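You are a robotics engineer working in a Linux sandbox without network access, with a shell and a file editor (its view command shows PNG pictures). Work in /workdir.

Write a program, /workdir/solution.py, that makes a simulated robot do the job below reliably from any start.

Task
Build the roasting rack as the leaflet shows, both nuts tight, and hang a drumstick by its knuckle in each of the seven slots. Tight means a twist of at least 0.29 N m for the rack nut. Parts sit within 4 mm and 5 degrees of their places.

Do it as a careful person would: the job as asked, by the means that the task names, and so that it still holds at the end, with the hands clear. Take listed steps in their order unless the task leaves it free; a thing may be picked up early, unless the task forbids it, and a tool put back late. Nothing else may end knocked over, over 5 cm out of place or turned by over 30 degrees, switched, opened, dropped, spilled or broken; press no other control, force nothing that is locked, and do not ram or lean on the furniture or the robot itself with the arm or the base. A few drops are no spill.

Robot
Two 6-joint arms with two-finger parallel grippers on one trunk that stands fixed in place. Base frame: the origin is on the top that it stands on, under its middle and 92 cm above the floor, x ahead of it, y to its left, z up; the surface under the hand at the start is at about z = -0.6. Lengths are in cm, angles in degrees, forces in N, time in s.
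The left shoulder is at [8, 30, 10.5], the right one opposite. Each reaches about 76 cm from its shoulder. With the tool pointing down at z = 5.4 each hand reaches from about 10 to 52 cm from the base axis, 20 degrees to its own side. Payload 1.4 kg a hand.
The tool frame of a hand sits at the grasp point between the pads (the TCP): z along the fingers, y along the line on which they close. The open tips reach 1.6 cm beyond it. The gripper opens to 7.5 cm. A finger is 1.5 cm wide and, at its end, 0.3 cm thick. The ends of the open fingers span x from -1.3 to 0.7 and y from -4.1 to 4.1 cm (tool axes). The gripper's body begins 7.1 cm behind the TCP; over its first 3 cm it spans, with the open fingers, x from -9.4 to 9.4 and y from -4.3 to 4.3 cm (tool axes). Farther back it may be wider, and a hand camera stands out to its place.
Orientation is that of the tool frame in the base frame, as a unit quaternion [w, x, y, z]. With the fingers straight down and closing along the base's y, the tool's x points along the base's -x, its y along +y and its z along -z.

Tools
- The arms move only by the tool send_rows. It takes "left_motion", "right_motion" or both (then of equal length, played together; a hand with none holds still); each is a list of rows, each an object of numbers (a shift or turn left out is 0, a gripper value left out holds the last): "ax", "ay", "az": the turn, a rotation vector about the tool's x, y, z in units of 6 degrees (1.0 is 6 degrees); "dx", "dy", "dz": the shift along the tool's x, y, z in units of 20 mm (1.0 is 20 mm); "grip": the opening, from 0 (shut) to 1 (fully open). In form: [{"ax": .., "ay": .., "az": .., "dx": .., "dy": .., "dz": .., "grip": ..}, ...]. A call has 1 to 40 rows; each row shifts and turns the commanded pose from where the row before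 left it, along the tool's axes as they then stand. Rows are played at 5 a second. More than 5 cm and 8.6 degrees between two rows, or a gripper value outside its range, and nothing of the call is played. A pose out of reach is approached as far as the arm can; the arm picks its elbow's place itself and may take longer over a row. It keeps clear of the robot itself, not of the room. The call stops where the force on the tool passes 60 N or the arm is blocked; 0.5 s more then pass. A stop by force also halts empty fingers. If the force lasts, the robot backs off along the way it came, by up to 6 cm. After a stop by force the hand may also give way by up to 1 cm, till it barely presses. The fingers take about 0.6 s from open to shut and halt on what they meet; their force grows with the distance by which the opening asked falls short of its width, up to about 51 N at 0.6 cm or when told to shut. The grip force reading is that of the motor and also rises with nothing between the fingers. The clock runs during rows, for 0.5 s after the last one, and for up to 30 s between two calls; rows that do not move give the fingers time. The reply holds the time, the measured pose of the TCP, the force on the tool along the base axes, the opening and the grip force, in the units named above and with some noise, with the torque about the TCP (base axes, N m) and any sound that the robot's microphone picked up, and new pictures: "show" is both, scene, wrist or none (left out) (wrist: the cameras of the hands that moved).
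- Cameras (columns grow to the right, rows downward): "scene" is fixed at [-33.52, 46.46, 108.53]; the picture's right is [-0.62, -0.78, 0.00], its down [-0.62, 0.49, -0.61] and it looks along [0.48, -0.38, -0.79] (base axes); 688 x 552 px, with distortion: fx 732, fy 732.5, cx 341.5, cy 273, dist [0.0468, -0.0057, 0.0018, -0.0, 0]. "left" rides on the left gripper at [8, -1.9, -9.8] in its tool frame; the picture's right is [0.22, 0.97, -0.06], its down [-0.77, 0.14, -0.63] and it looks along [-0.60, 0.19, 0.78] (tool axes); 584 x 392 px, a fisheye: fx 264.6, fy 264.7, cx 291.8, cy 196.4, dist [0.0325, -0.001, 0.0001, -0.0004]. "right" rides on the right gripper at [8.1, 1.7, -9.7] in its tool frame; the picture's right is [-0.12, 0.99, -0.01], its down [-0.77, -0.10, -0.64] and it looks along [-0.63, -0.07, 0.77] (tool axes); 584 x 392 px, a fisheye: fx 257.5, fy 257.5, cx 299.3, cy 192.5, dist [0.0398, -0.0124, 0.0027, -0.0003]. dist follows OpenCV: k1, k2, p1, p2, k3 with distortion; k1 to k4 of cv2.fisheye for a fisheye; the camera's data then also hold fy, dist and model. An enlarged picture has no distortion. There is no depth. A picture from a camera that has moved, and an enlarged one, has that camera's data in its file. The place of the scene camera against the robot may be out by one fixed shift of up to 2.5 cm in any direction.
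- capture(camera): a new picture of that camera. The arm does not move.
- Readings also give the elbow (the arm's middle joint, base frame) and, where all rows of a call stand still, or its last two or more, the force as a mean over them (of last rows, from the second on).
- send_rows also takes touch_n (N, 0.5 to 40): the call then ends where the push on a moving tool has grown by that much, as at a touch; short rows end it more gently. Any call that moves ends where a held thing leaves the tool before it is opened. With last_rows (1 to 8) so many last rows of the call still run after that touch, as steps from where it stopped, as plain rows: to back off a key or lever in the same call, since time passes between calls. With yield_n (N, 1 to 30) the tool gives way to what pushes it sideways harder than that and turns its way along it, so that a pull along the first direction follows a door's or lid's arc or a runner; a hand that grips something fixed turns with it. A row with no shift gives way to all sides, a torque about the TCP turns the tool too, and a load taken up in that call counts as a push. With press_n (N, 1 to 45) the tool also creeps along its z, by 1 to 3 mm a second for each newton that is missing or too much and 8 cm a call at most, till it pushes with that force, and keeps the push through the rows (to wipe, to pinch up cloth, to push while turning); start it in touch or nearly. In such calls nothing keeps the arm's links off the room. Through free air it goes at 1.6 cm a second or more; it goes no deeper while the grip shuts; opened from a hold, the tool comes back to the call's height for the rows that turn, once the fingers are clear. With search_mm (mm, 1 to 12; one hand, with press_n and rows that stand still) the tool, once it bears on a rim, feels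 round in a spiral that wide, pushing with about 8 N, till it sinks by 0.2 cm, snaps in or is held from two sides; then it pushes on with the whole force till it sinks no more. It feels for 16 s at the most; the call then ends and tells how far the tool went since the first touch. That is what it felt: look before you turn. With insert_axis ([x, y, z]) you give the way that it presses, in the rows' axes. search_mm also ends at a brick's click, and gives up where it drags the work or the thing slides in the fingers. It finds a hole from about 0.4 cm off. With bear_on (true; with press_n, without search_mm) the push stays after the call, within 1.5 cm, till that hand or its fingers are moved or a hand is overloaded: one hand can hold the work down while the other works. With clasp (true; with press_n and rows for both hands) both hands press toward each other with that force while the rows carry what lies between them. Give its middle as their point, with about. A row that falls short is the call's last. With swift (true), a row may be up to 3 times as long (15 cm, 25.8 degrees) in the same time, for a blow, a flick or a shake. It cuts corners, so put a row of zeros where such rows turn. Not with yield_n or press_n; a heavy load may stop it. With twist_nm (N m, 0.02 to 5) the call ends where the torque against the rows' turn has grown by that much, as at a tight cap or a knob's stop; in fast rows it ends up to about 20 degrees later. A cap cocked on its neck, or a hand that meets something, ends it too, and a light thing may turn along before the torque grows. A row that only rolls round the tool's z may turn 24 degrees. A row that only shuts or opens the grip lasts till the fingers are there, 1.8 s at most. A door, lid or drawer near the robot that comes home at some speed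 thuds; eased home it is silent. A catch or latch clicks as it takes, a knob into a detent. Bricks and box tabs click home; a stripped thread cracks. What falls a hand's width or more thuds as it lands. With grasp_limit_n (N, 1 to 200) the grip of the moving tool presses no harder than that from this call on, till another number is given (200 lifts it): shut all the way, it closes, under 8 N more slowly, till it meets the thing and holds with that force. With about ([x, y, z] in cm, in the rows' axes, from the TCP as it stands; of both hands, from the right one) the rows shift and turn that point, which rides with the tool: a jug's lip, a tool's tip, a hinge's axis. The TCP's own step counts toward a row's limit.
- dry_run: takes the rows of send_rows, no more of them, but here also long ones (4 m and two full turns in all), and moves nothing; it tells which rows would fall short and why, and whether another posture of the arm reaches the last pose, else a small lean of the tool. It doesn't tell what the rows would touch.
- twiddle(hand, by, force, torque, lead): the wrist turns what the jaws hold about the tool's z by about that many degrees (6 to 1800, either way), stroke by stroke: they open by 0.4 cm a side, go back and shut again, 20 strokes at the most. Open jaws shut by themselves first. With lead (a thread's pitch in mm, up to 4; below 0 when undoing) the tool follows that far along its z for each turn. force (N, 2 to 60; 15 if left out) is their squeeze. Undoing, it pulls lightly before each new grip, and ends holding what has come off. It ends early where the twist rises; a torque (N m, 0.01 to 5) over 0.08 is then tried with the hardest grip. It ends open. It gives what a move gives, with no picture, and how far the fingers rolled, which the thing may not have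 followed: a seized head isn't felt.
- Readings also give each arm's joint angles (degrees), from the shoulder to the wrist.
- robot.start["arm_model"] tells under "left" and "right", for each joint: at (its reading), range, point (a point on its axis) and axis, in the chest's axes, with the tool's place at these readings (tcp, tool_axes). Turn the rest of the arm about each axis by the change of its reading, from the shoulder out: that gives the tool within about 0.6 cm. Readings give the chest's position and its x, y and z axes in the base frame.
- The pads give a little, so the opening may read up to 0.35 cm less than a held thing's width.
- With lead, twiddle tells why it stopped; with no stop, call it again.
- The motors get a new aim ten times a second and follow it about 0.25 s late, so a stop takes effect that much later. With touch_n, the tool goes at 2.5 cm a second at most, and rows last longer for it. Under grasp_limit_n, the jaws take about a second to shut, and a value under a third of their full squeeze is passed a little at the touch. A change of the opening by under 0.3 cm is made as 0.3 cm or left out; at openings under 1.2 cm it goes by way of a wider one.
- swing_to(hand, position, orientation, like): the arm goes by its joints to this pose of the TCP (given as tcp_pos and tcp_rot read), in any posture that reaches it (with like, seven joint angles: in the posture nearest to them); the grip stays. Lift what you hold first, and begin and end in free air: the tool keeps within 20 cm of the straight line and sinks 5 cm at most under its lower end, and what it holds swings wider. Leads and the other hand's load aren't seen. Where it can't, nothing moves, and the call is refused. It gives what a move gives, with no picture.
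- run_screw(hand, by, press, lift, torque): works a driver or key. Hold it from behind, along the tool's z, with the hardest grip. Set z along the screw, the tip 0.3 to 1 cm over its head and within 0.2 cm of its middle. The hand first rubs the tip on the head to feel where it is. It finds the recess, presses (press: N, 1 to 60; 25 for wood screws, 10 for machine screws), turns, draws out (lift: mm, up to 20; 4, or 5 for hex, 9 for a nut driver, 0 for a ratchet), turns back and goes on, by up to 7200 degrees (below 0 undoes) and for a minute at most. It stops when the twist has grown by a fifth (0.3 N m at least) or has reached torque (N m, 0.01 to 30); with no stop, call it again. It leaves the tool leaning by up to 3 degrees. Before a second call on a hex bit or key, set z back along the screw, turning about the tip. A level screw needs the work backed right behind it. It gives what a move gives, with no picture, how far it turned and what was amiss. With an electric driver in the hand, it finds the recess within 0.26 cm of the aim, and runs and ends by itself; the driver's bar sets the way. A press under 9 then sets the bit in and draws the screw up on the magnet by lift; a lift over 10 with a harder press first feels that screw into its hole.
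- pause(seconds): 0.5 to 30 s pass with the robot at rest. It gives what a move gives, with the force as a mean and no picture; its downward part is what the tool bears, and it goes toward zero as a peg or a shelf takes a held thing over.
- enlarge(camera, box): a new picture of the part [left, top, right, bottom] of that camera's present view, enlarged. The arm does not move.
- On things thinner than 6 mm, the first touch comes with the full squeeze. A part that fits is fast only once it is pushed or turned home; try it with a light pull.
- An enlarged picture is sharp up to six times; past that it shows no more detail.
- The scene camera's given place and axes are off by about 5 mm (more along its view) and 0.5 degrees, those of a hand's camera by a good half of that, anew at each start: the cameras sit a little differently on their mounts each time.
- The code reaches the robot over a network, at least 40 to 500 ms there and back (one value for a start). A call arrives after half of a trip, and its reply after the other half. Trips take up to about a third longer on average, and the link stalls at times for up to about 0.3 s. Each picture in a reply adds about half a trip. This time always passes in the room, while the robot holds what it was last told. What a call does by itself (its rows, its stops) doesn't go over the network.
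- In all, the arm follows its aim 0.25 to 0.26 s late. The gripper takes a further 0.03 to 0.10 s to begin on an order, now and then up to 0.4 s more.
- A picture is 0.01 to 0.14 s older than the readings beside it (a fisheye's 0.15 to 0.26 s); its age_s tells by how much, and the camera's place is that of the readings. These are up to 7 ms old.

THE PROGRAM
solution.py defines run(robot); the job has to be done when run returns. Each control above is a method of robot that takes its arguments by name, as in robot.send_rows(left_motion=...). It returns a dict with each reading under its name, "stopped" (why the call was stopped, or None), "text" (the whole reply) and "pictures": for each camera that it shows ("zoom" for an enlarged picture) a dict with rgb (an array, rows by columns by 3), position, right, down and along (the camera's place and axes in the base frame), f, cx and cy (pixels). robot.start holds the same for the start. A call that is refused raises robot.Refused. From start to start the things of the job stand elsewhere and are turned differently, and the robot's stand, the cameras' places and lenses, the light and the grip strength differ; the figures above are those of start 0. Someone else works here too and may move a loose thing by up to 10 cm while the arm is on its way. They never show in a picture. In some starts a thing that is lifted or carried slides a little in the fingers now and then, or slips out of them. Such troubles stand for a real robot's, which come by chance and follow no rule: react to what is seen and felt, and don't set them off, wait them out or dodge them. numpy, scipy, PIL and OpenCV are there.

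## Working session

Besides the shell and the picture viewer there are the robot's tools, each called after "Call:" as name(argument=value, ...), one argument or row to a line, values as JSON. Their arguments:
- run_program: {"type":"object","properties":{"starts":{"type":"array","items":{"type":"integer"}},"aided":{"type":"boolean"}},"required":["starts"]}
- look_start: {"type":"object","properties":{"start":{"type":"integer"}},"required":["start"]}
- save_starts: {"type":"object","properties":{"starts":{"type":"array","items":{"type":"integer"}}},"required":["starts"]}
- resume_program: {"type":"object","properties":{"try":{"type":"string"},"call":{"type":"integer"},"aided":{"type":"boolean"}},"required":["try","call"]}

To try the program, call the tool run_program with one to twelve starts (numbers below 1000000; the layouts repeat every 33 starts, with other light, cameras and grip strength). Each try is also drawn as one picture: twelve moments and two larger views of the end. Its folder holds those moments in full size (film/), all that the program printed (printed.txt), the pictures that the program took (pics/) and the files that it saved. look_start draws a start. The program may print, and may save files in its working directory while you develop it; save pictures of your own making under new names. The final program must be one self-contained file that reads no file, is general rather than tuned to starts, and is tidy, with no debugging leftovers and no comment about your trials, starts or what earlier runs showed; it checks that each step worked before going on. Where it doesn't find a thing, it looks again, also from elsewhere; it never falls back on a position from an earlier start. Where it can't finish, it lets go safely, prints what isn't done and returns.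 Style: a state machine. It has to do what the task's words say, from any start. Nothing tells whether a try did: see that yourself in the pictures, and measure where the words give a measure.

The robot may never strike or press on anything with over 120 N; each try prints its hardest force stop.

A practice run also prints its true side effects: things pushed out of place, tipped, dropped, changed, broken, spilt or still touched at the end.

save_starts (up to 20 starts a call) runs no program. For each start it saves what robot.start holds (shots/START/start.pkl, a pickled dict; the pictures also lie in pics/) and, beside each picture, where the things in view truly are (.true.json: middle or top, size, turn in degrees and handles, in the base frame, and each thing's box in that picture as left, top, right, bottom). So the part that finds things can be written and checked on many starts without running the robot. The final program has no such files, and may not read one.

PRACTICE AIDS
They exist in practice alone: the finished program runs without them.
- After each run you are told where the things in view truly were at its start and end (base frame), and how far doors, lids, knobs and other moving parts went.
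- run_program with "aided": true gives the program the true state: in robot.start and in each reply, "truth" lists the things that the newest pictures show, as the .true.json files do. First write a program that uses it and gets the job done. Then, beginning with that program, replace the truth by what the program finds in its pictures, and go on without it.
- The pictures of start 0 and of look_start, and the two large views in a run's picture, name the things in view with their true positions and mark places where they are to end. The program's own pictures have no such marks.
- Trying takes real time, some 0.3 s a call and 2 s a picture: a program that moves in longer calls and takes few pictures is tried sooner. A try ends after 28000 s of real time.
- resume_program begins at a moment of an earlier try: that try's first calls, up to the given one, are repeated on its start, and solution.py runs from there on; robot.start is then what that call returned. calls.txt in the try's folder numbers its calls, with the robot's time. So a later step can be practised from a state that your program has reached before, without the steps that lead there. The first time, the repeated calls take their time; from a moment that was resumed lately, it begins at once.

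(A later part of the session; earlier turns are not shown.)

```bash
cd /workdir && cat src/job.py | sed -n 1,440p
```

```text
# ----------------------------------------------------------------- handling
SQUEEZE, EMPTY = {"post": 200, "rail": 200, "nut": 25, "knuckle": 2, "drumstick": 4}, 0.5
LOOSE_PINCH, CARRYING_PINCH = 2.8, 5.5
ENDS, RAIL_TOP, STUD_TOP = (SOCKET_X, -SOCKET_X), SOCKET_FLOOR + POST_SHOULDER + RAIL_THICKNESS, SOCKET_FLOOR + POST_LENGTH
# How far a part may be from where it is thought to be: as it lies, in the fingers, and in the rack.
LYING = {"post": (0.25, 0.25, 0.02, 0.1, 0.1, 8), "rail": (0.25, 0.25, 0.03, 0.1, 0.1, 1), "nut": (0.25, 0.25, 0.02, 0, 0, 0),
         "drumstick": (0.25, 0.25, 0.05, 0.5, 0.5, 3)}
HELD = {"post": (0.06, 0.04, 0.06, 0.3, 0.7, 0.3), "rail": (0.1, 0.05, 0.1, 0.5, 2, 0.5), "nut": (0.08, 0.05, 0.08, 0.5, 2, 0.5),
        "drumstick": (0.2, 0.05, 0.2, 3, 6, 0), "knuckle": (0.06, 0.03, 0.06, 0.5, 1, 0.5)}
BUILT = {"tray": (0.2, 0.2, 0.01, 0, 0, 0.7), "post": (0.15, 0.15, 0.1, 0.5, 0.5, 1), "rail": (0.25, 0.25, 0.02, 0.4, 0.4, 1),
         "nut": (0.15, 0.15, 0.06, 0, 0, 0), "drumstick": (0.2, 0.2, 0.03, 1, 1, 0)}


class Lost(Trouble):
    def __init__(self, part):
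        super().__init__(f"the {part.kind} is not where it was")
        self.part = part


class Hands:
    """Looking at, taking and setting down parts."""

    def __init__(self, robot):
        self.calibration = Calibration(robot.start)
        self.arms = [Arm(robot, hand, self.calibration) for hand in SIDE]
        self.arms[0].other, self.arms[1].other = self.arms[::-1]
        self.room = Room(self.arms)
        self.tray = self.rail = self.scale = None
        self.grippy, self.firm_pinch = False, 4.5

    def holder(self):
        return next((arm for arm in self.arms if arm.load), None)

    def park(self, arm):
        if norm(arm.rest - arm.aim) > 1:
            arm.sweep(self.room.route(arm, arm.rest))

    def travel(self, arm, q):
        self.park(arm.other)
        arm.sweep(self.room.route(arm, q))

    def go_to(self, arm, target):
        self.travel(arm, arm.nearest(target[None])[0])

    def inspect(self, points, side, reach, margin):
        """A wide and an enlarged picture of some points, from about that side, by the hand that can take them best."""
        target = np.reshape(points, (-1, 3)).mean(0)
        choices = [c for arm in self.arms for c in self.room.viewpoints(arm, target, side, reach)]
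        if not choices:
            return []
        _, arm, q = min(choices, key=lambda c: c[0])
        self.travel(arm, q)
        return [arm.glance(), arm.look(points, margin)]

    def move_rack(self, change):
        for part in self.room.parts:
            if part.seat is not None:
                part.T = change @ part.T

    def track(self, part, views, spread, centre=None, shape=None, guess=None):
        """Find a part anew near its place; with the tray or the fitted rail, the whole rack goes along."""
        guess = part.T if guess is None else guess
        frame = pose(p=corners_of(part.shape(), guess, self.scale).mean(0) if centre is None else centre)
        if part is self.rail:
            covers = [p.corners() for p in self.room.fitted("nut") + self.room.fitted("drumstick")]
            views = [view.without(covers) for view in views]
        fit = refit(OUTLINES[shape or part.shape()], views, guess, self.scale, frame, spread)
        taken = any(norm((other.T - fit.T)[:3, 3]) < 0.8 for other in self.room.all(part.kind) if other is not part)
        if taken or fit.support < max(0.6 - 0.05 * part.unseen, 0.45):
            part.unseen += 1
            raise Lost(part)
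        if part.seat == 0:
            level = [pose(turn(Z, heading(T[:3, 0])), T[:3, 3] * (1, 1, 0)) for T in (fit.T, part.T)]
            self.move_rack(level[0] @ inv(level[1]))
        part.T = fit.T

    def grips(self, arm):
        """Whether the fingers stand as far apart as what they should hold is wide."""
        return -0.35 < arm.opening - WIDTHS[arm.by] * self.scale < 0.3

    def check_hold(self, arm, views):
        """Find the hand's load anew in its pictures; a knuckle, which may show poorly, keeps its last place if need be."""
        tool, knuckle = arm.tool(), arm.by == "knuckle"
        fit = refit(OUTLINES[arm.by], [view.carried(tool) for view in views], tool @ (arm.hold if knuckle else arm.grasped),
                    self.scale, tool @ pose(p=0.7 * Z), HELD[arm.by], (5, 1, 5, 1, 5, 1))
        if not self.grips(arm) or fit.support <= 0.45 and not knuckle:
            raise Trouble(f"the {arm.by} is not in the fingers as it should be")
        if fit.support > 0.45:
            arm.hold = inv(tool) @ fit.T

    def check_swing(self, arm, views):
        """Find how a drumstick hangs from its knuckle; tells whether it shows well."""
        if not self.grips(arm):
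            raise Trouble("the knuckle is not in the fingers as it should be")
        tool, views = arm.tool(), self.past_rack(views)
        T = swung(views[0], tool @ pose(p=(-0.1, 0, 0.75)), self.scale)
        pivot = T @ pose(p=KNUCKLE_MIDDLE * self.scale * Z)
        for _ in range(2):
            fit = Fit(OUTLINES["drumstick"], views, T, self.scale, pivot, HELD["drumstick"])
            T = fit.T
        show(fit, fit.guess)
        arm.hold = inv(tool) @ (T if fit.support > 0.4 else dangle(tool, arm.grasped))
        return fit.support > 0.4

    def past_rack(self, views):
        """The views without what the fitted rail and the hanging drumsticks hide below it."""
        covers = [corners_of(p.kind, p.T, self.scale * np.array([1.1, 1.1, 1])) for p in self.room.fitted("drumstick")]
        return [view.without(covers + [p.corners() for p in self.room.fitted("rail")], self.rail.T[2, 3]) for view in views]

    def past_load(self, arm, views):
        """The views without what the hand's load hides in them."""
        return [view.without([corners_of(arm.load.kind, view.tool @ arm.hold, self.scale)]) for view in views]

    def seize(self, plan, by):
        """Look at the part from close by and take hold of it; the pads centre it and draw it square."""
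        arm, part, spread = plan.arm, plan.part, LYING[plan.part.kind]
        P('fetch', by, part.T[:3, 3], arm.hand, float(plan.merit), 'z', (part.T @ plan.grasp)[:3, 2])
        arm.grip(SPANS[by] * self.scale)
        self.go_to(arm, before(part, part.T @ plan.grasp))
        expected = part.points()
        view = arm.look(part.corners(), 3)
        self.track(part, self.past_rack([view]) if part.seat is None else [view], np.maximum(spread, (0, 0, 2 * view.doubt, 0, 0, 0)))
        if norm(part.points() - expected).max() > 1.2:
            raise Trouble(f"the {part.kind} has moved")
        if part.kind == "rail":
            arm.slide(shifted(part.T @ plan.grasp, 1.7 * Z))
            self.track(part, [arm.glance()], spread)
            arm.creep(shifted(part.T @ plan.grasp, 1.7 * Z))
        elif norm(part.points() - expected).max() > 0.4:
            arm.slide(before(part, part.T @ plan.grasp))
        arm.slide(part.T @ plan.grasp, 0.7)
        arm.creep(part.T @ plan.grasp)
        P('miss', (inv(part.T @ plan.grasp) @ arm.tool())[:3, 3], arm.force, 'sag', arm.sag)
        if part.kind == "drumstick":
            arm.pinch(WIDTHS[by] * self.scale, SQUEEZE[by])
        else:
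            arm.grip(0, SQUEEZE[by] if part.seat is None else 10)
        P('open', arm.opening - WIDTHS[by] * self.scale, arm.grip_force)
        off, arm.by = inv(arm.tool()) @ part.T @ plan.grasp, by
        arm.hold = arm.grasped = pose(turn(turn_of(off) * Y), off[:3, 3] * (1, 0, 1)) @ inv(plan.grasp)
        if not self.grips(arm):
            raise Trouble(f"the fingers have missed the {by}")
        arm.load, arm.lift = part, arm.tool()[None]

    def fetch(self, plan, by):
        """Take a part and lift it; a drumstick is first raised in a light pinch, in which its knuckle can turn."""
        self.seize(plan, by)
        arm = plan.arm
        plan.part.homes.append(plan.part.T)
        rises = raising(self.room, plan.part, by)
        arm.lift = shifted(arm.tool(), np.vstack([rises, rises[-1] + np.outer(np.arange(1, 8), 0.6 * Z)]))
        if len(rises) > 1:
            arm.follow(arm.lift[1:-7], give=60)
        if by == "knuckle":
            arm.grip(0, LOOSE_PINCH if self.grippy else self.firm_pinch)
        arm.follow(arm.lift[-7:], give=60)

    def let_go(self, arm, place):
        """Take the push off, open the fingers and draw back from the load, which should then rest at this place."""
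        part, part.T = arm.load, place
        arm.send([arm.q])
        arm.grip((HANGING_SPAN if arm.by == "knuckle" else SPANS[arm.by]) * self.scale, 5 if part.kind == "drumstick" else 200)
        arm.load = None
        arm.slide(before(part, arm.tool()), 0.7, give=40)

    def put_back(self, arm):
        self.go_to(arm, arm.lift[-1])
        arm.follow(arm.lift[::-1], give=60)
        self.let_go(arm, arm.load.homes[-1])

    def lose(self, part):
        if part in self.room.parts:
            self.room.parts.remove(part)
            self.room.missing.append(part)
            part.seat, part.turns, part.twists = 0 if part is self.tray else None, 0, []

    def enter(self, arm, meeting, measure, lookouts, points, press, depth):
        """Press these points of the load on a rim, at the measured place and then round it, till they sink in so deep.

        meeting() is the load's pose on the rim, and the lookouts are poses in its frame; measure(views) finds the rim anew."""
        def aim(height, aside=0):
            return shifted(meeting(), height * Z + aside) @ inv(arm.hold)

        def misses():
            return apply(arm.tool() @ arm.hold, points) - apply(meeting(), points)

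        def sight():
            return [arm.glance(), arm.look([apply(T, points) for T in (meeting(), arm.tool() @ arm.hold)], 3)]

        def line_up():
            """Hover over the rim; tells whether the load stays clear of it, which it may not if it has slid in the fingers."""
            views = []
            for lookout in lookouts:
                self.go_to(arm, meeting() @ lookout @ inv(arm.hold))
                views += sight()
            self.check_hold(arm, views)
            measure(self.past_load(arm, views))
            arm.slide(aim(0.6), 0.4)
            for _ in range(3):
                arm.creep(aim(0.4), apply(arm.hold, points), 0.06)
                measure(self.past_load(arm, sight()))
                P('above', misses().ravel(), 'sag', arm.sag)
                if misses()[:, 2].min() > 0.62:
                    return False
                if norm(misses()[:, :2]).max() < 0.1:
                    break
            if norm(misses()[:, :2]).max() > 0.45:
                raise Trouble(f"the {arm.load.kind} does not get over its place")
            return True

        def sinks(aside, radii):
            arm.bear(aim(-0.2, aside), press - 0.2)
            for radius in radii:
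                if radius:
                    arm.circle(aim(-0.2, aside), radius, press - 0.2)
                P('circled' if radius else 'below', misses().ravel(), arm.force)
                if misses()[:, 2].mean() < -0.8 * depth:
                    arm.follow([aim(-press, aside)] * 2)
                    P('pushed', misses().ravel(), arm.force)
                if misses()[:, 2].max() < -depth:
                    return True
            return False

        def pecks(spot):
            arm.slide(aim(0.6, spot), 0.3)
            arm.creep(aim(0.4, spot), apply(arm.hold, points), 0.07, 3)
            P('peck', spot, misses().ravel())
            return sinks(spot, (0, 0.3))

        for reach in (0.25, 0.4, 0.17, 0.3):
            spots = ring(reach, 6, 0)[[0, 3, 1, 4, 2, 5]] @ turn(Z, self.room.random.uniform(0, 360))
            if not line_up():
                arm.grasped, arm.sag = arm.hold, np.zeros(6)
            elif sinks(0, (0, 0.25, 0.4, 0.6)) or any(map(pecks, spots)):
                return
            arm.grasped = shifted(arm.grasped, -max(misses()[:, 2].min() - 0.1, 0) * arm.tool()[2, :3])
            arm.slide(aim(2), 0.5, give=40)
            arm.hold = arm.grasped
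        raise Trouble(f"the {arm.load.kind} does not go in")


# ------------------------------------------------------------------ the job
# Angles of the right arm from which its camera looks over the counter; the left arm mirrors them.
SURVEY = np.array([(3, -8, 82, 84, 0, 0), (22, -12, 84, 86, -25, 60), (8, -5, 79, 86, 20, -100), (20, -12, 88, 76, 0, 20),
                   (30, 0, 74, 86, -25, 110), (38, 5, 69, 86, 25, -50), (48, 15, 59, 76, -10, 30), (55, -5, 83, 82, -30, -20),
                   (50, 12, 62, 86, 10, -112), (65, 12, 64, 86, -25, 85)], float)
COUNTS = {"rail": 1, "drumstick": 7, "post": 2, "nut": 2}
SINKING_PER_TURN, FREE_TURNS = 0.085, 4.5
MOST_TROUBLES, MOST_SEARCHES = 30, 6


class Job(Hands):
    """The state machine: each state is a method that returns the name of the next one."""

    def __init__(self, robot):
        super().__init__(robot)
        self.mirages, self.troubles = [], []
        self.part, self.searches, self.refusal = None, 0, robot.Refused
        self.straight = self.checked = False

    def run(self):
        state = "rise"
        while state:
            P('STATE', state); self.state = state; checkpoint(state, self)
            try:
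                state = getattr(self, state)()
            except (Trouble, self.refusal) as trouble:
                print(f"{state}: {trouble}")
                P('TROUBLE', state, trouble)
                self.troubles.append(trouble)
                state = "recover" if len(self.troubles) < MOST_TROUBLES else "finish"

    # Finding the parts
    def rise(self):
        """Lift the hands to where their cameras can look over the counter."""
        shares = np.arange(1, 11) / 10
        self.arms[0].grip(1.1)
        for arm in self.arms:
            T = arm.tool()
            pitches = turn(unit(np.cross(T[:3, 3] - foot(arm.hand), Z)), 35 * shares)
            arm.send(arm.nearest(pose(pitches @ T[:3, :3], T[:3, 3] + np.outer(shares, Z) * (25 - T[2, 3]))))
            arm.grip(1.1)
            arm.sweep([self.outlooks(arm)[0]])
        return "survey"

    @staticmethod
    def outlooks(arm):
        return SURVEY * np.where([1, 0, 0, 0, 1, 1], -SIDE[arm.hand], 1)

    def scan(self):
        views = []
        for arm in self.arms[::-1]:
            for q in self.outlooks(arm) + self.room.random.normal(0, 3 * min(self.searches, 2), SURVEY.shape) * (1, 0, 0, 0, 0, 0):
                arm.sweep([q])
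                views.append(arm.picture(*WIDE))
            arm.sweep([self.outlooks(arm)[0]])
        return views

    def survey(self):
        """Calibrate the arms on the counter, and find the parts and the tall things around them."""
        views = self.calibration.learn(self.scan())
        self.views = views
        tray = max(find_tray(views), key=lambda f: f.merit, default=None)
        if tray is None or tray.support < 0.7:
            self.searches += 1
            return "survey" if self.searches < 3 else "finish"
        self.scale, self.tray = tray.scale, Part("tray", tray.T, tray.scale)
        self.tray.seat = 0
        self.room.parts.append(self.tray)
        self.room.missing = [Part(kind, self.tray.at(0, 14, 0), self.scale) for kind, count in COUNTS.items() for _ in range(count)]
        self.rail = self.room.missing[0]
        self.adopt(views, "rail")
        self.adopt(views, "drumstick")
        self.room.chart(views)
        self.room.fence()
        self.room.choose_rests()
        views += self.look_round(self.tray.at(0, 14, 6)[:3, 3])
        self.adopt(views, "post")
        self.adopt(views, "nut")
        for part in self.room.missing:
            part.T = [part, *self.room.all(part.kind)][-1].T
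        return "choose"

    def look_round(self, centre, reach=32, margin=17):
        sides = turn(Z, self.room.random.uniform(0, 120) + np.arange(3) * 120) @ (0.6, 0, 1)
        return [view for side in sides for view in self.inspect(centre, side, reach, margin)]

    def adopt(self, views, kind, near=None):
        """Give the missing parts of a kind the best free places at which the views show one; strayed ones are sought near a point."""
        def credit(fit):
            place = fit.T[:3, 3]
            doubt = 0.1 * sum(norm(place - mirage) < 1.5 for mirage in self.mirages)
            if kind in ("post", "nut"):
                doubt += 0.006 * max(min(norm(place[:2] - part.T[:2, 3]) for part in wanted) - 15, 0)
            if near is not None:
                doubt += norm((place - near)[:2]) > 25 or self.room.to_surroundings(place[None], 0)[0] < 0.3
            return fit.merit - doubt

        wanted = [p for p in self.room.missing if p.kind == kind]
        if kind == "tray":
            fits = [f for f in find_tray(views) if abs(f.scale / self.scale - 1) < 0.015 and norm((f.T - self.tray.T)[:3, 3]) < 12]
        else:
            fallen = near is not None and (kind != "drumstick" or self.searches > 2 or any(p.homes for p in wanted))
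            fits = find(views, kind, self.scale, COUNTS[kind] + 5, fallen)
        for fit in sorted(fits, key=credit, reverse=True): P('cand', kind, fit.T[:3, 3], fit.T[:3, 2], float(fit.merit), fit.support, float(credit(fit)))
        for fit in sorted([f for f in fits if f.support > 0.55 and credit(f) > 0.25], key=credit, reverse=True):
            if wanted and (kind == "tray" or self.room.overlap(wanted[0], fit.T, [self.tray] * (fit.support > 0.8)) < 0.45):
                part = wanted.pop(0)
                if kind == "tray":
                    self.move_rack(fit.T @ inv(part.T))
                part.T = fit.T
                if kind in ("post", "nut") and part.upright():
                    part.T[2, 3] = self.floor_under(part.T[:3, 3])
                self.room.missing.remove(part)
                self.room.parts.append(part)
                P('adopt', kind, fit.T[:3, 3], fit.T[:3, 2], float(fit.merit), fit.support)
        self.room.fence()

    def in_tray(self, point):
        return (abs(apply(inv(self.tray.T), point)[:2]) < TRAY_HALF * self.scale).all()

    def floor_under(self, point):
        """The height of what a thing stands on: the tray, the parts' board or the counter."""
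        return self.scale * (TRAY_FLOOR if self.in_tray(point) else BOARD * (point[2] > 0.25))

    def search(self):
        """Look for a missing part: where it was last, then at ever other places round the tray."""
        part, self.searches = self.room.missing[0], self.searches + 1
        if self.searches > MOST_SEARCHES:
            return "finish"
        places = [self.tray.at(*spot, 0) for spot in ((22, 6), (-22, 6), (0, 14), (0, -8))]
        places = [part.T, *sorted(places, key=lambda T: norm((T - part.T)[:2, 3])), part.T]
        centre = places[self.searches - 1][:3, 3] * (1, 1, 0) + 3 * Z
        views = self.look_round(centre)
        if part.kind != "drumstick" or not self.find_hanging(part, views):
            self.adopt(self.past_rack(views), part.kind, centre)
        if part not in self.room.missing:
            self.searches = 0
        return "choose"

    def find_hanging(self, part, views):
        """Tell whether a missing drumstick has come to hang in a free slot."""
        for part.seat in self.free_seats("drumstick", SLOTS) if self.straight else []:
            fit = confirm(views, "knuckle", self.place_of(part), self.scale, (0.3, 0.3, 0.1, 1, 1, 0))
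            P('hanging?', part.seat, fit.support)
            if fit.support > 0.68:
                part.T = fit.T
                self.room.missing.remove(part)
                self.room.parts.append(part)
                return True
        part.seat = None
        return False

    def choose(self):
        """The leaflet's next step."""
        if self.room.missing:
            return "search"
        if self.room.loose("post"):
            return "stand_post"
        if self.room.loose("rail"):
            return "lay_rail"
        if not all(nut.tight() for nut in self.room.all("nut")):
            return "fit_nut"
        if not self.straight:
            return "straighten_rack"
        if self.room.loose("drumstick"):
            return "hang_drumstick"
        if not self.checked:
            return "check"
        return "reseat_drumstick" if self.askew() else "finish"

    def candidates(self, kind):
        """The arms and the parts among which to choose: just the one that is held, if there is one."""
        if self.holder() and self.holder().load.kind != kind:
            self.put_back(self.holder())
        return ([self.holder()], [self.holder().load]) if self.holder() else (self.arms, self.room.loose(kind))

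    def free_seats(self, kind, seats):
        return [seat for seat in seats if seat not in [p.seat for p in self.room.all(kind)]]

    def take(self, plan, by):
        """Settle on a plan and get its part into the hand, unless it is in the rack."""
        self.part, self.checked = plan.part, False
        if plan.merit < HOPELESS:
            self.mirages.append(plan.part.T[:3, 3])
            raise Trouble(f"no hand can move the {plan.part.kind}")
        if not plan.arm.load and plan.part.seat is None:
            self.fetch(plan, by)
        return plan.arm, plan.part, plan.goal

    def ease(self, plan, replan, enough):
        """Where a plan's merit is not enough, carry its part to where replan() does better; tells whether it did."""
        part, start, onward = plan.part, plan.part.T, []
        if plan.merit > enough or self.holder() or part.seat is not None or part.shifts > 3:
            return False
        stops = stopovers(self.room, part, self.tray)
        for part.T in stops:
            onward.append(replan().merit)
```

```bash
cd /workdir && cat src/job.py | sed -n 441,880p
```

```text
        part.T, better = start, np.greater(onward, plan.merit + 0.25)
        if not better.any():
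            return False
        worth = (np.interp(onward, (-13, -8, -1, enough + 0.6), (-3.5, -1.5, -1, enough + 0.6)) - 0.03 * norm((stops - self.tray.T)[:, :2, 3]))[better]
        carry = best(plan_carry(self.room, arm, part, stops[better], 4, worth - worth.max()) for arm in self.arms)
        P('ease', part.kind, float(plan.merit), float(max(onward)), float(carry.merit), carry.goal[:3, 3], carry.goal[:3, 2])
        if carry.merit < max(plan.merit, HOPELESS):
            return False
        arm, _, stop = self.take(carry, part.kind)
        part.shifts += 1
        self.go_to(arm, shifted(stop, 4 * Z) @ inv(arm.hold))
        self.check_hold(arm, [arm.glance()])
        arm.slide(shifted(stop, -0.3 * Z) @ inv(arm.hold), 0.5)
        self.let_go(arm, stop)
        return True

    # Building the rack
    def stand_post(self):
        tray, depth, (arms, posts) = self.tray, SOCKET_TOP - SOCKET_FLOOR, self.candidates("post")

        def plan_for(post, x):
            goals = tray.at(x, 0, SOCKET_FLOOR) @ pose(turn(Z, range(0, 360, 90)))
            return best(plan_carry(self.room, arm, post, goals, 5) for arm in arms)

        plan = best(share_out([[plan_for(post, x) for x in self.free_seats("post", ENDS)] for post in posts]))
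        seat = inv(tray.T) @ plan.goal
        end = math.copysign(SOCKET_X, seat[0, 3])
        if self.ease(plan, lambda: plan_for(plan.part, end), -0.3):
            return "choose"
        arm, post, _ = self.take(plan, "post")

        def over_floor(height):
            return shifted(tray.T @ seat, height * self.scale * Z)

        def short():
            return (arm.tool() @ arm.hold - over_floor(0))[2, 3]

        self.enter(arm, lambda: over_floor(depth), lambda views: self.track(tray, views, BUILT["tray"], over_floor(depth)[:3, 3]),
                   pose(p=np.outer((4.5, 2.5), Z)), [(0, 0, 0)], 1.1, 0.63)
        arm.slide(over_floor(-1.1) @ inv(arm.hold), 0.4)
        if short() > 0.3:
            arm.circle(over_floor(short() - 0.2) @ inv(arm.hold), 0.3, 1.1)
            arm.slide(over_floor(-1.1) @ inv(arm.hold), 0.4)
        P('home', (inv(over_floor(0)) @ arm.tool() @ arm.hold)[:3, 3], arm.force)
        left = short()
        if left > depth / 2:
            raise Trouble("the post does not go home")
        post.seat = end
        self.let_go(arm, over_floor(0))
        self.track(post, [arm.look(post.points())], BUILT["post"], post.T[:3, 3])
        return "check" if left > 0.35 else "choose"

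    def lay_rail(self):
        """Lay the rail on the studs with its four slots to the front, if need be by way of a rest across the tray."""
        tray, holes, (arms, _) = self.tray, np.outer(ENDS, X * self.scale), self.candidates("rail")

        def plan_anew():
            return best(plan_carry(self.room, arm, self.rail, tray.at(0, 0, RAIL_TOP)[None], 3.5) for arm in arms)

        plan = plan_anew()
        if self.ease(plan, plan_anew, 0.1):
            return "choose"
        arm, rail, _ = self.take(plan, "rail")
        self.enter(arm, lambda: tray.at(0, 0, STUD_TOP + RAIL_THICKNESS), lambda views: self.track(tray, views, BUILT["tray"], shape="frame"),
                   [pose(p=2 * Z)], holes, 0.9, 0.5)
        arm.slide(tray.at(0, 0, RAIL_TOP - 0.5) @ inv(arm.hold), 0.3)
        P('home', (apply(arm.tool() @ arm.hold, holes) - apply(tray.at(0, 0, RAIL_TOP), holes)).ravel(), arm.force)
        self.let_go(arm, tray.at(0, 0, RAIL_TOP))
        self.track(rail, [arm.look(rail.points())], (0.2, 0.2, 0.1, 1, 1, 1))
        P('rail', (inv(tray.T) @ rail.T)[:3, 3] / self.scale, turn_of(inv(tray.T) @ rail.T))
        if norm(apply(rail.T, holes) - apply(tray.at(0, 0, RAIL_TOP), holes)).max() > 0.7:
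            raise Trouble("the rail is not on both studs")
        rail.seat, rail.T = 0, tray.at(0, 0, RAIL_TOP)
        return "choose"

    def fit_nut(self):
        """Set a nut on its stud, or go on with one that is not tight yet, and turn it till it resists."""
        begun = [nut for nut in self.room.fitted("nut") if not nut.tight()]
        arms, loose = self.candidates("nut")
        end = begun[0].seat if begun else self.free_seats("nut", ENDS)[0]
        ways = {arm: [turning(self.room, arm, self.rail, end, lean) for lean in range(5, 36, 5)] for arm in arms}

        def plan_for(nuts):
            return best(plan_nut(self.room, arm, nut, ways[arm]) for arm in arms for nut in nuts)

        plan = plan_for(begun[:1] or loose)
        if self.ease(plan, lambda: plan_for([plan.part]), 0):
            return "choose"
        arm, nut, (_, grasp, high, low, brace) = self.take(plan, "nut")
        P('stroke', high, low, grasp[0, 2], None if brace is None else brace[:3, 2:].T.ravel())
        helper, (high, low) = arm.other, heading(self.rail.T[:3, 0]) + (high, low)
        if arm.load:
            self.start_nut(arm, next(p for p in self.room.all("post") if p.seat == end), high, low)
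        else:
            arm.by = "nut"
            arm.grip(SPANS["nut"] * self.scale)
            self.go_to(arm, before(nut, self.round_nut(nut, low) @ grasp))
            self.track(nut, [arm.glance(), arm.look(nut.points(), 3)], BUILT["nut"])
            arm.slide(self.round_nut(nut, low) @ grasp, 0.7)
        braced = brace is not None and nut.failures < 3 and self.brace(helper, self.rail.T @ brace)
        self.screw(arm, nut, grasp, high, low, (1.0 if braced else 2.6) + 0.5 * min(len(nut.twists), 2))
        arm.grip(SPANS["nut"] * self.scale)
        if braced:
            helper.slide(shifted(helper.tool(), 3 * Z), 0.7, give=40)
            self.park(helper)
        arm.slide(before(nut, arm.tool()), give=40)
        if len(nut.twists) > 9 and not nut.tight():
            raise Trouble("the nut does not get tight")
        return "check"

    def start_nut(self, arm, post, high, low):
        """Measure the stud from two sides, set the nut on it and give it a first turn."""
        nut = arm.load
        arm.hold = arm.grasped = arm.grasped @ pose(turn(Z, heading(inv(arm.grasped)[:3, 1]) - 90))

        def on_stud(yaw, height=0.0):
            return pose(turn(Z, yaw), post.at(0, 0, POST_LENGTH)[:3, 3] + height * Z)

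        def measure(views):
            if (arm.tool() @ arm.hold - on_stud(0))[2, 3] > 1.2:
                self.track(self.rail, views, BUILT["rail"], on_stud(0)[:3, 3])
                post.T = self.rail.at(post.seat, 0, SOCKET_FLOOR - RAIL_TOP)
                self.track(post, views[1::2], (0.12, 0.12, 0.05, 0, 0, 0), shape="stud")
                self.track(post, views[-1:], (0.1, 0.1, 0.01, 0, 0, 0), shape="stud")

        self.enter(arm, lambda: on_stud(high), measure, pose(turn(Z, (max(low - high, -90), 0)), 1.9 * Z), [(0, 0, 0)], 0.8, 0.28)
        arm.follow(on_stud(np.linspace(high, low, 20), -0.9) @ inv(arm.hold))
        nut.seat, nut.T, nut.turns, arm.load = post.seat, on_stud(0, -0.65), (high - low) / 360, None

    def brace(self, helper, spot):
        """Bear on the rack with a hand's fingertips, so that it can't turn with a nut; tells whether there was a way."""
        helper.grip(BRACING_SPAN)
        try:
            way = self.room.route(helper, helper.nearest(shifted(spot, 3 * Z)[None])[0])
        except Trouble:
            P('NO BRACE')
            return False
        helper.sweep(way)
        helper.glance()
        helper.slide(shifted(spot, 0.5 * Z), 0.7)
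        helper.creep(shifted(spot, 0.4 * Z), within=0.15)
        helper.bear(spot, 1.5)
        P('braced', (helper.tool() - spot)[:3, 3], helper.force)
        return True

    def round_nut(self, nut, yaw, press=0.0):
        """Frames on a fitted nut's axis, a little above the rail."""
        return pose(turn(Z, yaw), (*nut.T[:2, 3], self.rail.at(nut.seat, 0, 0.4)[2, 3] - press))

    def screw(self, arm, nut, grasp, high, low, press):
        """Run a nut down stroke by stroke: lightly and fast at first, then with a firm grip, feeling the twist."""
        yaws = np.linspace(high, low, 2 + int((high - low) / 15))
        for _ in range(int(12 * 360 / (high - low))):
            arm.grip(SPANS["nut"] * self.scale)
            arm.follow(self.round_nut(nut, yaws[-2::-1]) @ grasp, swift=True)
            nut.T[2, 3] = self.rail.at(nut.seat, 0, max(0.6 - SINKING_PER_TURN * nut.turns, 0))[2, 3]
            self.track(nut, [arm.glance(), arm.look(nut.points(), 3)], BUILT["nut"])
            arm.creep(self.round_nut(nut, high) @ grasp, within=0.12)
            firm = nut.turns > FREE_TURNS * self.scale
            arm.grip(0, 200 if firm else 12)
            if not self.grips(arm):
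                raise Trouble("the fingers have missed the nut")
            nut.turns += (high - low) / 360
            if not firm:
                arm.follow(self.round_nut(nut, yaws[1:], 0.4) @ grasp, swift=True)
                arm.idle_twists.append(arm.torque[2])
                P('fast', arm.opening, arm.force, arm.torque)
            elif (twist := self.wrench(arm, nut, grasp, high, low, press)) > 0.2:
                return nut.twists.append(twist)
        raise Trouble("the nut does not get tight")

    def wrench(self, arm, nut, grasp, yaw, low, press):
        """One firm stroke that bears down on the rack; it ends where the twist, which it gives, is enough or grows no more."""
        twists = [0.0, 0.0]
        arm.slide(self.round_nut(nut, yaw, press) @ grasp, 0.5)
        while yaw > low:
            yaw = max(yaw - np.interp(max(twists[-3:]), (0.05, 0.1, 0.3), (10 if nut.twists else 24, 10, 3)), low)
            arm.follow([self.round_nut(nut, yaw, press) @ grasp] * 2, swift=True)
            twists.append(arm.torque[2] - np.median(arm.idle_twists[-30:]))
            if max(twists) < 0.06:
                arm.idle_twists.append(arm.torque[2])
            steady = np.convolve(twists, (0.5, 0.5), "valid")
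            slipping = twists[-1] < max(twists) - 0.1 or steady[-3:].max() < steady[:-3].max(initial=0) + 0.02
            if steady[-1] > TWIST_AIM or steady.max() > 0.2 and slipping:
                break
        P('wrench', float(nut.turns), np.array(twists[2:]), float(np.median(arm.idle_twists[-30:])), arm.opening, arm.force, arm.other.hand, arm.reply[arm.other.hand + '_wrist_force'])
        arm.send([arm.q])
        return steady.max()

    def straighten_rack(self):
        """Rock the rail back once, which levers the posts' feet to the front of their sockets.

        The rack then can't lean under the front row, whose drumsticks would glide out of slots that slope."""
        rail, back = self.rail, self.tray.T[:3, 1]
        rail.shifts, upright = rail.shifts + 1, -self.rack_lean() * back
        plan = best(plan_carry(self.room, arm, rail, shifted(rail.T, upright + back)[None], 0) for arm in self.arms)
        self.straight = plan.merit < HOPELESS or rail.shifts > 3
        if self.straight:
            return "choose"
        arm, _, _ = self.take(plan, "rail")
        self.seize(plan, "rail")
        arm.load, tool = None, arm.tool()
        for way in (0.9, 0.1):
            arm.slide(shifted(tool, upright + way * back), 0.15)
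            P('rocked', (arm.tool() - tool)[:3, 3] @ self.tray.T[:3, :3], arm.force)
        arm.send([arm.q])
        arm.grip(SPANS["rail"] * self.scale)
        arm.slide(before(rail, arm.tool()), 0.7, give=40)
        self.move_rack(pose(p=upright))
        self.straight = abs(self.rack_lean()) < 0.25
        return "choose"

    def rack_lean(self):
        """How far the rail stands behind the sockets, as seen from the front."""
        views = [view for x in (-9, 9) for view in self.inspect(self.tray.at(x, 0, 10)[:3, 3], Z - 0.7 * X, 24, 11)]
        self.track(self.rail, views, BUILT["rail"])
        fit = refit(OUTLINES["tray"], [view.without([self.rail.corners()]) for view in views], self.tray.T, self.scale,
                    pose(p=self.tray.T[:3, 3]), BUILT["tray"])
        P('lean', (inv(fit.T) @ self.rail.T)[:2, 3], turn_of(inv(fit.T) @ self.rail.T), fit.support, fit.T[:2, 3])
        return np.clip((inv(fit.T) @ self.rail.T)[1, 3], -0.5, 0.5) if fit.support > 0.5 else -0.1

    # Hanging the drumsticks
    def hang_drumstick(self):
        """Share the loose drumsticks out among the free slots, and hang one in the first open row."""
        rail, slots, arm = self.rail, self.free_seats("drumstick", SLOTS), self.holder()
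        row = [slot for slot in slots if slot[1] == slots[0][1]]
        ways = {(arm, slot): hanging_ways(self.room, arm, rail, slot) for arm in self.arms for slot in slots}
        if arm:
            slot = max(row, key=lambda slot: ways[arm, slot][2].max())
        else:
            table = [plan_drumstick(self.room, part, slots, ways) for part in self.room.loose("drumstick")]
            under_rack = [plan for plans in table for plan in plans if self.in_tray(plan.part.at(0, 0, -5)[:3, 3])]
            plan = best(plan for plan in under_rack or share_out(table, [1.1 if slot in row else 1 for slot in slots]) if plan.goal in row)
            if not plan.part.upright() and self.ease(plan, lambda: plan_drumstick(self.room, plan.part, [plan.goal], ways)[0], -0.1):
                return "choose"
            arm, _, slot = self.take(plan, "knuckle")
        tool, views = self.bring_upright(arm, slot)
        self.track(rail, self.past_load(arm, views), BUILT["rail"], knuckle_spot(rail, slot, 0, 0))
        arm.slide(self.over_slot(arm, tool, slot, *HANGING_WAY[1]), 0.7)
        views = self.sight_knuckle(arm)
        self.check_hold(arm, views)
        self.track(rail, self.past_load(arm, views), BUILT["rail"], knuckle_spot(rail, slot, 0, 0))
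        # Fingertips that brush the rail shake the hanging drumsticks out of their slots, so they stay above it.
        up = max(0.35 - lowest_tip(inv(rail.T) @ self.over_slot(arm, tool, slot, 0, 0), HANGING_SPAN), 0.3) / self.scale
        arm.creep(self.over_slot(arm, tool, slot, HANGING_WAY[1][0], up + 0.2))
        arm.slide(self.over_slot(arm, tool, slot, 0, up + 0.2), 0.4)
        self.set_down_knuckle(arm, tool, slot, up)
        return "choose"

    def bring_upright(self, arm, slot):
        """Bring the drumstick before its slot; gives the tool's turn at which it hangs straight, and pictures from there.

        Where it sticks at a slant that the hand can't make up for, the hand leans till the weight turns it between the pads."""
        yaw, lean, merit = hanging_ways(self.room, arm, self.rail, slot)
        lag, reached = 0, None
        for _ in range(9):
            views = self.sight_knuckle(arm)
            clear = self.check_swing(arm, views)
            if clear and reached is None and apply(arm.hold, KNUCKLE_MIDDLE * self.scale * Z)[2] > TIP - 0.22:
                self.put_back(arm)
                raise Trouble("the knuckle has slid to the fingertips")
            straight = lean_of(arm.hold[:3, 2])
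            lag, amiss = max(lag, abs(straight - lean_of(arm.tool()[2, :3]))), abs(lean - straight)
            self.grippy |= clear and lag > 3.3 * self.firm_pinch
            k = np.argmax(merit - amiss / 150 - 0.7 * (amiss > 3) + (0.25 if clear else -0.25) * (yaw == reached)
                          + self.room.whim(arm.load, len(merit)) / 3)
            tool = plumb(yaw[k], arm.hold[:3, 2])
            P('upright', float(straight), 'slant', float(straight - lean_of(arm.tool()[2, :3])), 'tilt', float(arm.hold[1, 2]), 'way', float(yaw[k]), lean[k], float(merit[k]), arm.grip_force, apply(arm.hold, KNUCKLE_MIDDLE * self.scale * Z))
            if amiss[k] > 3:
                self.lean_over(arm, lean[k] + math.copysign(lag, lean[k] - straight))
                lag, reached = 0, None
            elif clear and yaw[k] == reached:
                return tool, views
            else:
                # With the camera on the rail's side, the meat shows only from higher up and farther out.
                hidden = np.clip(-slot[1] * tool[:3, 0] @ self.rail.T[:3, 1], 0, 1)
                arm.squeeze, reached = max(self.firm_pinch, CARRYING_PINCH), yaw[k]
                self.go_to(arm, self.over_slot(arm, tool, slot, *HANGING_WAY[0] + hidden * np.array([0.9, 3.1 + max(straight, 0) / 10])))
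        raise Trouble("the drumstick does not hang straight")

    def lean_over(self, arm, lean):
        """Go to the nearest pose in free air in which the hand leans so far."""
        for spread in (0.3, 0.6, 1, 1, 1.5, 1.5):
            tool, aside = arm.tool(), self.room.random.normal(0, spread, (1000, 4))
            q, _ = self.room.roomy(arm, leaning(heading(tool[:3, 1]) - 90 + 120 * aside[:, 3], lean, tool[:3, 3] + 15 * aside[:, :3], TIP))
            if len(q):
                return self.travel(arm, q[effort(q, arm.aim).argmin()])
        raise Trouble("there is no room to lean the hand")

    def over_slot(self, arm, tool, slot, out, up):
        """The pose, turned like this tool, that puts the held knuckle so far out of its slot and above the rail.
        It allows for the knuckle's slipping toward the camera's side as the fingers open."""
        spot = knuckle_spot(self.rail, slot, out - 0.08 * slot[1] * tool[:3, 0] @ self.rail.T[:3, 1], up)
        return shifted(tool, spot - apply(tool @ arm.hold, KNUCKLE_MIDDLE * self.scale * Z))

    @staticmethod
    def sight_knuckle(arm):
        return [arm.glance(), arm.look((arm.tool() @ arm.hold)[:3, 3] - Z, 4)]

    def set_down_knuckle(self, arm, tool, slot, up):
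        """Let a knuckle drop into its slot; it skids outward the more, the higher and the more tilted the hand holds it."""
        part, out = arm.load, max(-0.14 * (up - 0.3) - 0.3 * abs(tool[2, 1]), -0.22)
        arm.creep(self.over_slot(arm, tool, slot, out, up), within=0.12, tries=3)
        self.check_hold(arm, self.sight_knuckle(arm))
        arm.creep(self.over_slot(arm, tool, slot, out, up), within=0.17, tries=2)
        P('held', arm.opening, float(up), 'tip', float(lowest_tip(inv(self.rail.T) @ arm.tool(), arm.opening)), apply(arm.hold, KNUCKLE_MIDDLE * self.scale * Z), 'at', apply(inv(self.rail.T), (arm.tool() @ arm.hold)[:3, 3]) / self.scale - (slot[0], 0, 0))
        if norm((self.over_slot(arm, arm.tool(), slot, out, up) - arm.tool())[:3, 3] * (1, 1, 0.6)) > 0.5:
            arm.slide(self.over_slot(arm, tool, slot, *HANGING_WAY[0]), 0.5)
            raise Trouble("the drumstick does not go into its slot")
        part.seat = slot
        self.let_go(arm, self.place_of(part))
        self.track(part, [arm.look(part.T[:3, 3], 4)], BUILT["drumstick"])
        P('hung', slot, apply(inv(self.rail.T), part.T[:3, 3]) / self.scale - (slot[0], 0, 0))

    def place_of(self, drumstick):
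        return self.rail.at(drumstick.seat[0], drumstick.seat[1] * HANGING_PLACE, 0)

    def askew(self):
        """The hanging drumsticks that have crept toward their slots' mouths."""
        return [p for p in self.room.fitted("drumstick") if (inv(self.place_of(p)) @ p.T)[1, 3] * p.seat[1] > 0.32 + 0.05 * p.failures]

    def reseat_drumstick(self):
        part, plans = self.askew()[0], []
        for arm in self.arms:
            yaw, lean, merit = hanging_ways(self.room, arm, self.rail, part.seat, [part])
            k = (merit + self.room.whim(part, len(merit))).argmax()
            pick = leaning(yaw[k], lean[k], part.at(0, 0, KNUCKLE_MIDDLE)[:3, 3], tip_depth(0.45, lean[k]))
            plans.append(Plan(merit[k], arm, part, inv(part.T) @ pick, part.seat))
        arm, _, slot = self.take(best(plans), "knuckle")
        self.seize(best(plans), "knuckle")
        arm.grip(0, CARRYING_PINCH)
        part.seat, part.failures, tool = None, part.failures + 1, arm.tool()
        arm.follow([shifted(tool, 0.5 * Z), *line(shifted(tool, 0.5 * Z), self.over_slot(arm, tool, slot, 0, 0.5), 0.3)])
        self.set_down_knuckle(arm, tool, slot, 0.4)
        return "choose"

    # Checking, recovering and ending
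    def check(self):
        """Look over the rack from several sides, and find each of its topmost parts anew."""
        topped = self.rail.seat is not None
        base, height = (self.rail, RAIL_TOP) if topped else (self.tray, RAIL_TOP / 2)
        views = [view for x in (-9, 9) for side in (-0.6 * X, 0.2 * X)
                 for view in self.inspect(self.tray.at(x, 0, height)[:3, 3], Z + side, 22, 9)]
        if not self.find_rack(base, views):
            self.lose(self.tray if self.room.fitted("nut") else base)
            return "choose"
        for part in self.room.fitted("nut") + self.room.fitted("drumstick") if topped else self.room.fitted("post"):
            if not self.find_fitted(part, views):
                self.lose(part)
            P('seen', part.kind, part.seat, (inv(base.T) @ part.T)[:3, 3] / self.scale)
            if part.kind == "post" and part.T[2, 3] > SOCKET_FLOOR + 0.3:
                part.seat = None
            if part.kind == "nut" and part.seat and norm((part.T - base.at(part.seat, 0, 0))[:2, 3]) > 0.7:
                part.seat, part.turns, part.twists = None, 0, []
            if part.tight() and (inv(base.T) @ part.T)[2, 3] > 0.3:
                part.twists = []
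                raise Trouble("a nut is stuck above the rail")
        self.checked = True
        return "choose"

    def find_rack(self, base, views):
        """Find the tray or the fitted rail at its place or, if the rack has slid, anywhere in the views."""
        def guesses():
            yield base.T
            for T in level_matches(views, OUTLINES[base.kind], pose(p=base.T[2, 3] * Z), self.scale, 1):
                yield T @ pose(turn(Z, 180 * (T[:3, 0] @ base.T[:3, 0] < 0)))

        for guess in guesses():
            with contextlib.suppress(Lost):
                self.track(base, views, BUILT[base.kind], guess=guess)
                return True
        return False

    def find_fitted(self, part, views):
        """Find a part of the rack in these views or, where it seems gone or askew, in closer ones from other sides."""
        for look in range(3):
            if look:
                views = self.look_round(part.corners().mean(0), 16, 5 if part.kind != "post" else 9)
            with contextlib.suppress(Lost):
                self.track(part, best_views(views, part.corners()), np.maximum(BUILT[part.kind], (0, 0, 0.2, 0, 0, 0)))
                if look or part not in self.askew():
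                    return True
        return False

    def recover(self):
        """Note what is lost, open empty hands, draw up from what they are close to, and put back what will not go in."""
        if self.tray is None:
            return "survey" if len(self.troubles) < 3 else "finish"
        lost, barred = (getattr(self.troubles[-1], name, None) for name in ("part", "arm"))
        if barred:
            self.room.note_refusal(barred)
            with contextlib.suppress(Trouble):
                barred.back_out()
        if lost and lost.seat is None:
            self.mirages.append(lost.T[:3, 3])
            self.lose(lost)
        if self.part:
            self.part.failures += 1
        for arm in self.arms:
            if arm.load:
                arm.wait(4)
                if arm.opening < EMPTY:
                    if arm.by == "knuckle":
                        self.grippy, self.firm_pinch = False, min(self.firm_pinch + 1.2, 8)
                    arm.load.T = arm.tool()
                    self.lose(arm.load)
                    arm.load = None
            if not arm.load and arm.span == 0:
                arm.grip(min(arm.opening + 1.6, FULL_OPENING))
            lacking = 2 - self.room.clearance(arm, arm.q[None])[0]
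            if lacking > 0 and not arm.dangling:
                with contextlib.suppress(Trouble):
                    arm.slide(shifted(arm.tool(), max(lacking, 4) * Z), 0.7, give=60)
        arm = self.holder()
        if arm and (arm.load.failures % 3 == 2 and arm.by != "post" or arm.by == "drumstick" or not self.grips(arm)):
            self.put_back(arm)
        elif not arm and self.part and self.part.seat is None and self.part.failures % 3 == 2:
            self.lose(self.part)
        return "check" if any(part and part.seat is not None for part in (lost, self.part)) else "choose"

    def finish(self):
        """Set down what is still held, take the hands clear and tell what isn't done."""
        for arm in self.arms:
            with contextlib.suppress(Trouble):
                if arm.load:
                    self.put_back(arm)
                if self.tray:
                    self.park(arm)
        placed = collections.Counter(p.kind for p in self.room.parts if p.seat is not None and (p.kind != "nut" or p.tight()))
        left = [f"{count - placed[kind]} of {count} {kind}(s)" for kind, count in COUNTS.items() if placed[kind] < count]
        left += ["the last check"] * (not left and (not self.checked or bool(self.room.missing or self.askew())))
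        print("Not done: " + ", ".join(left) if left else "Done: the rack is built and loaded.")


def run(robot):
    Job(robot).run()
```

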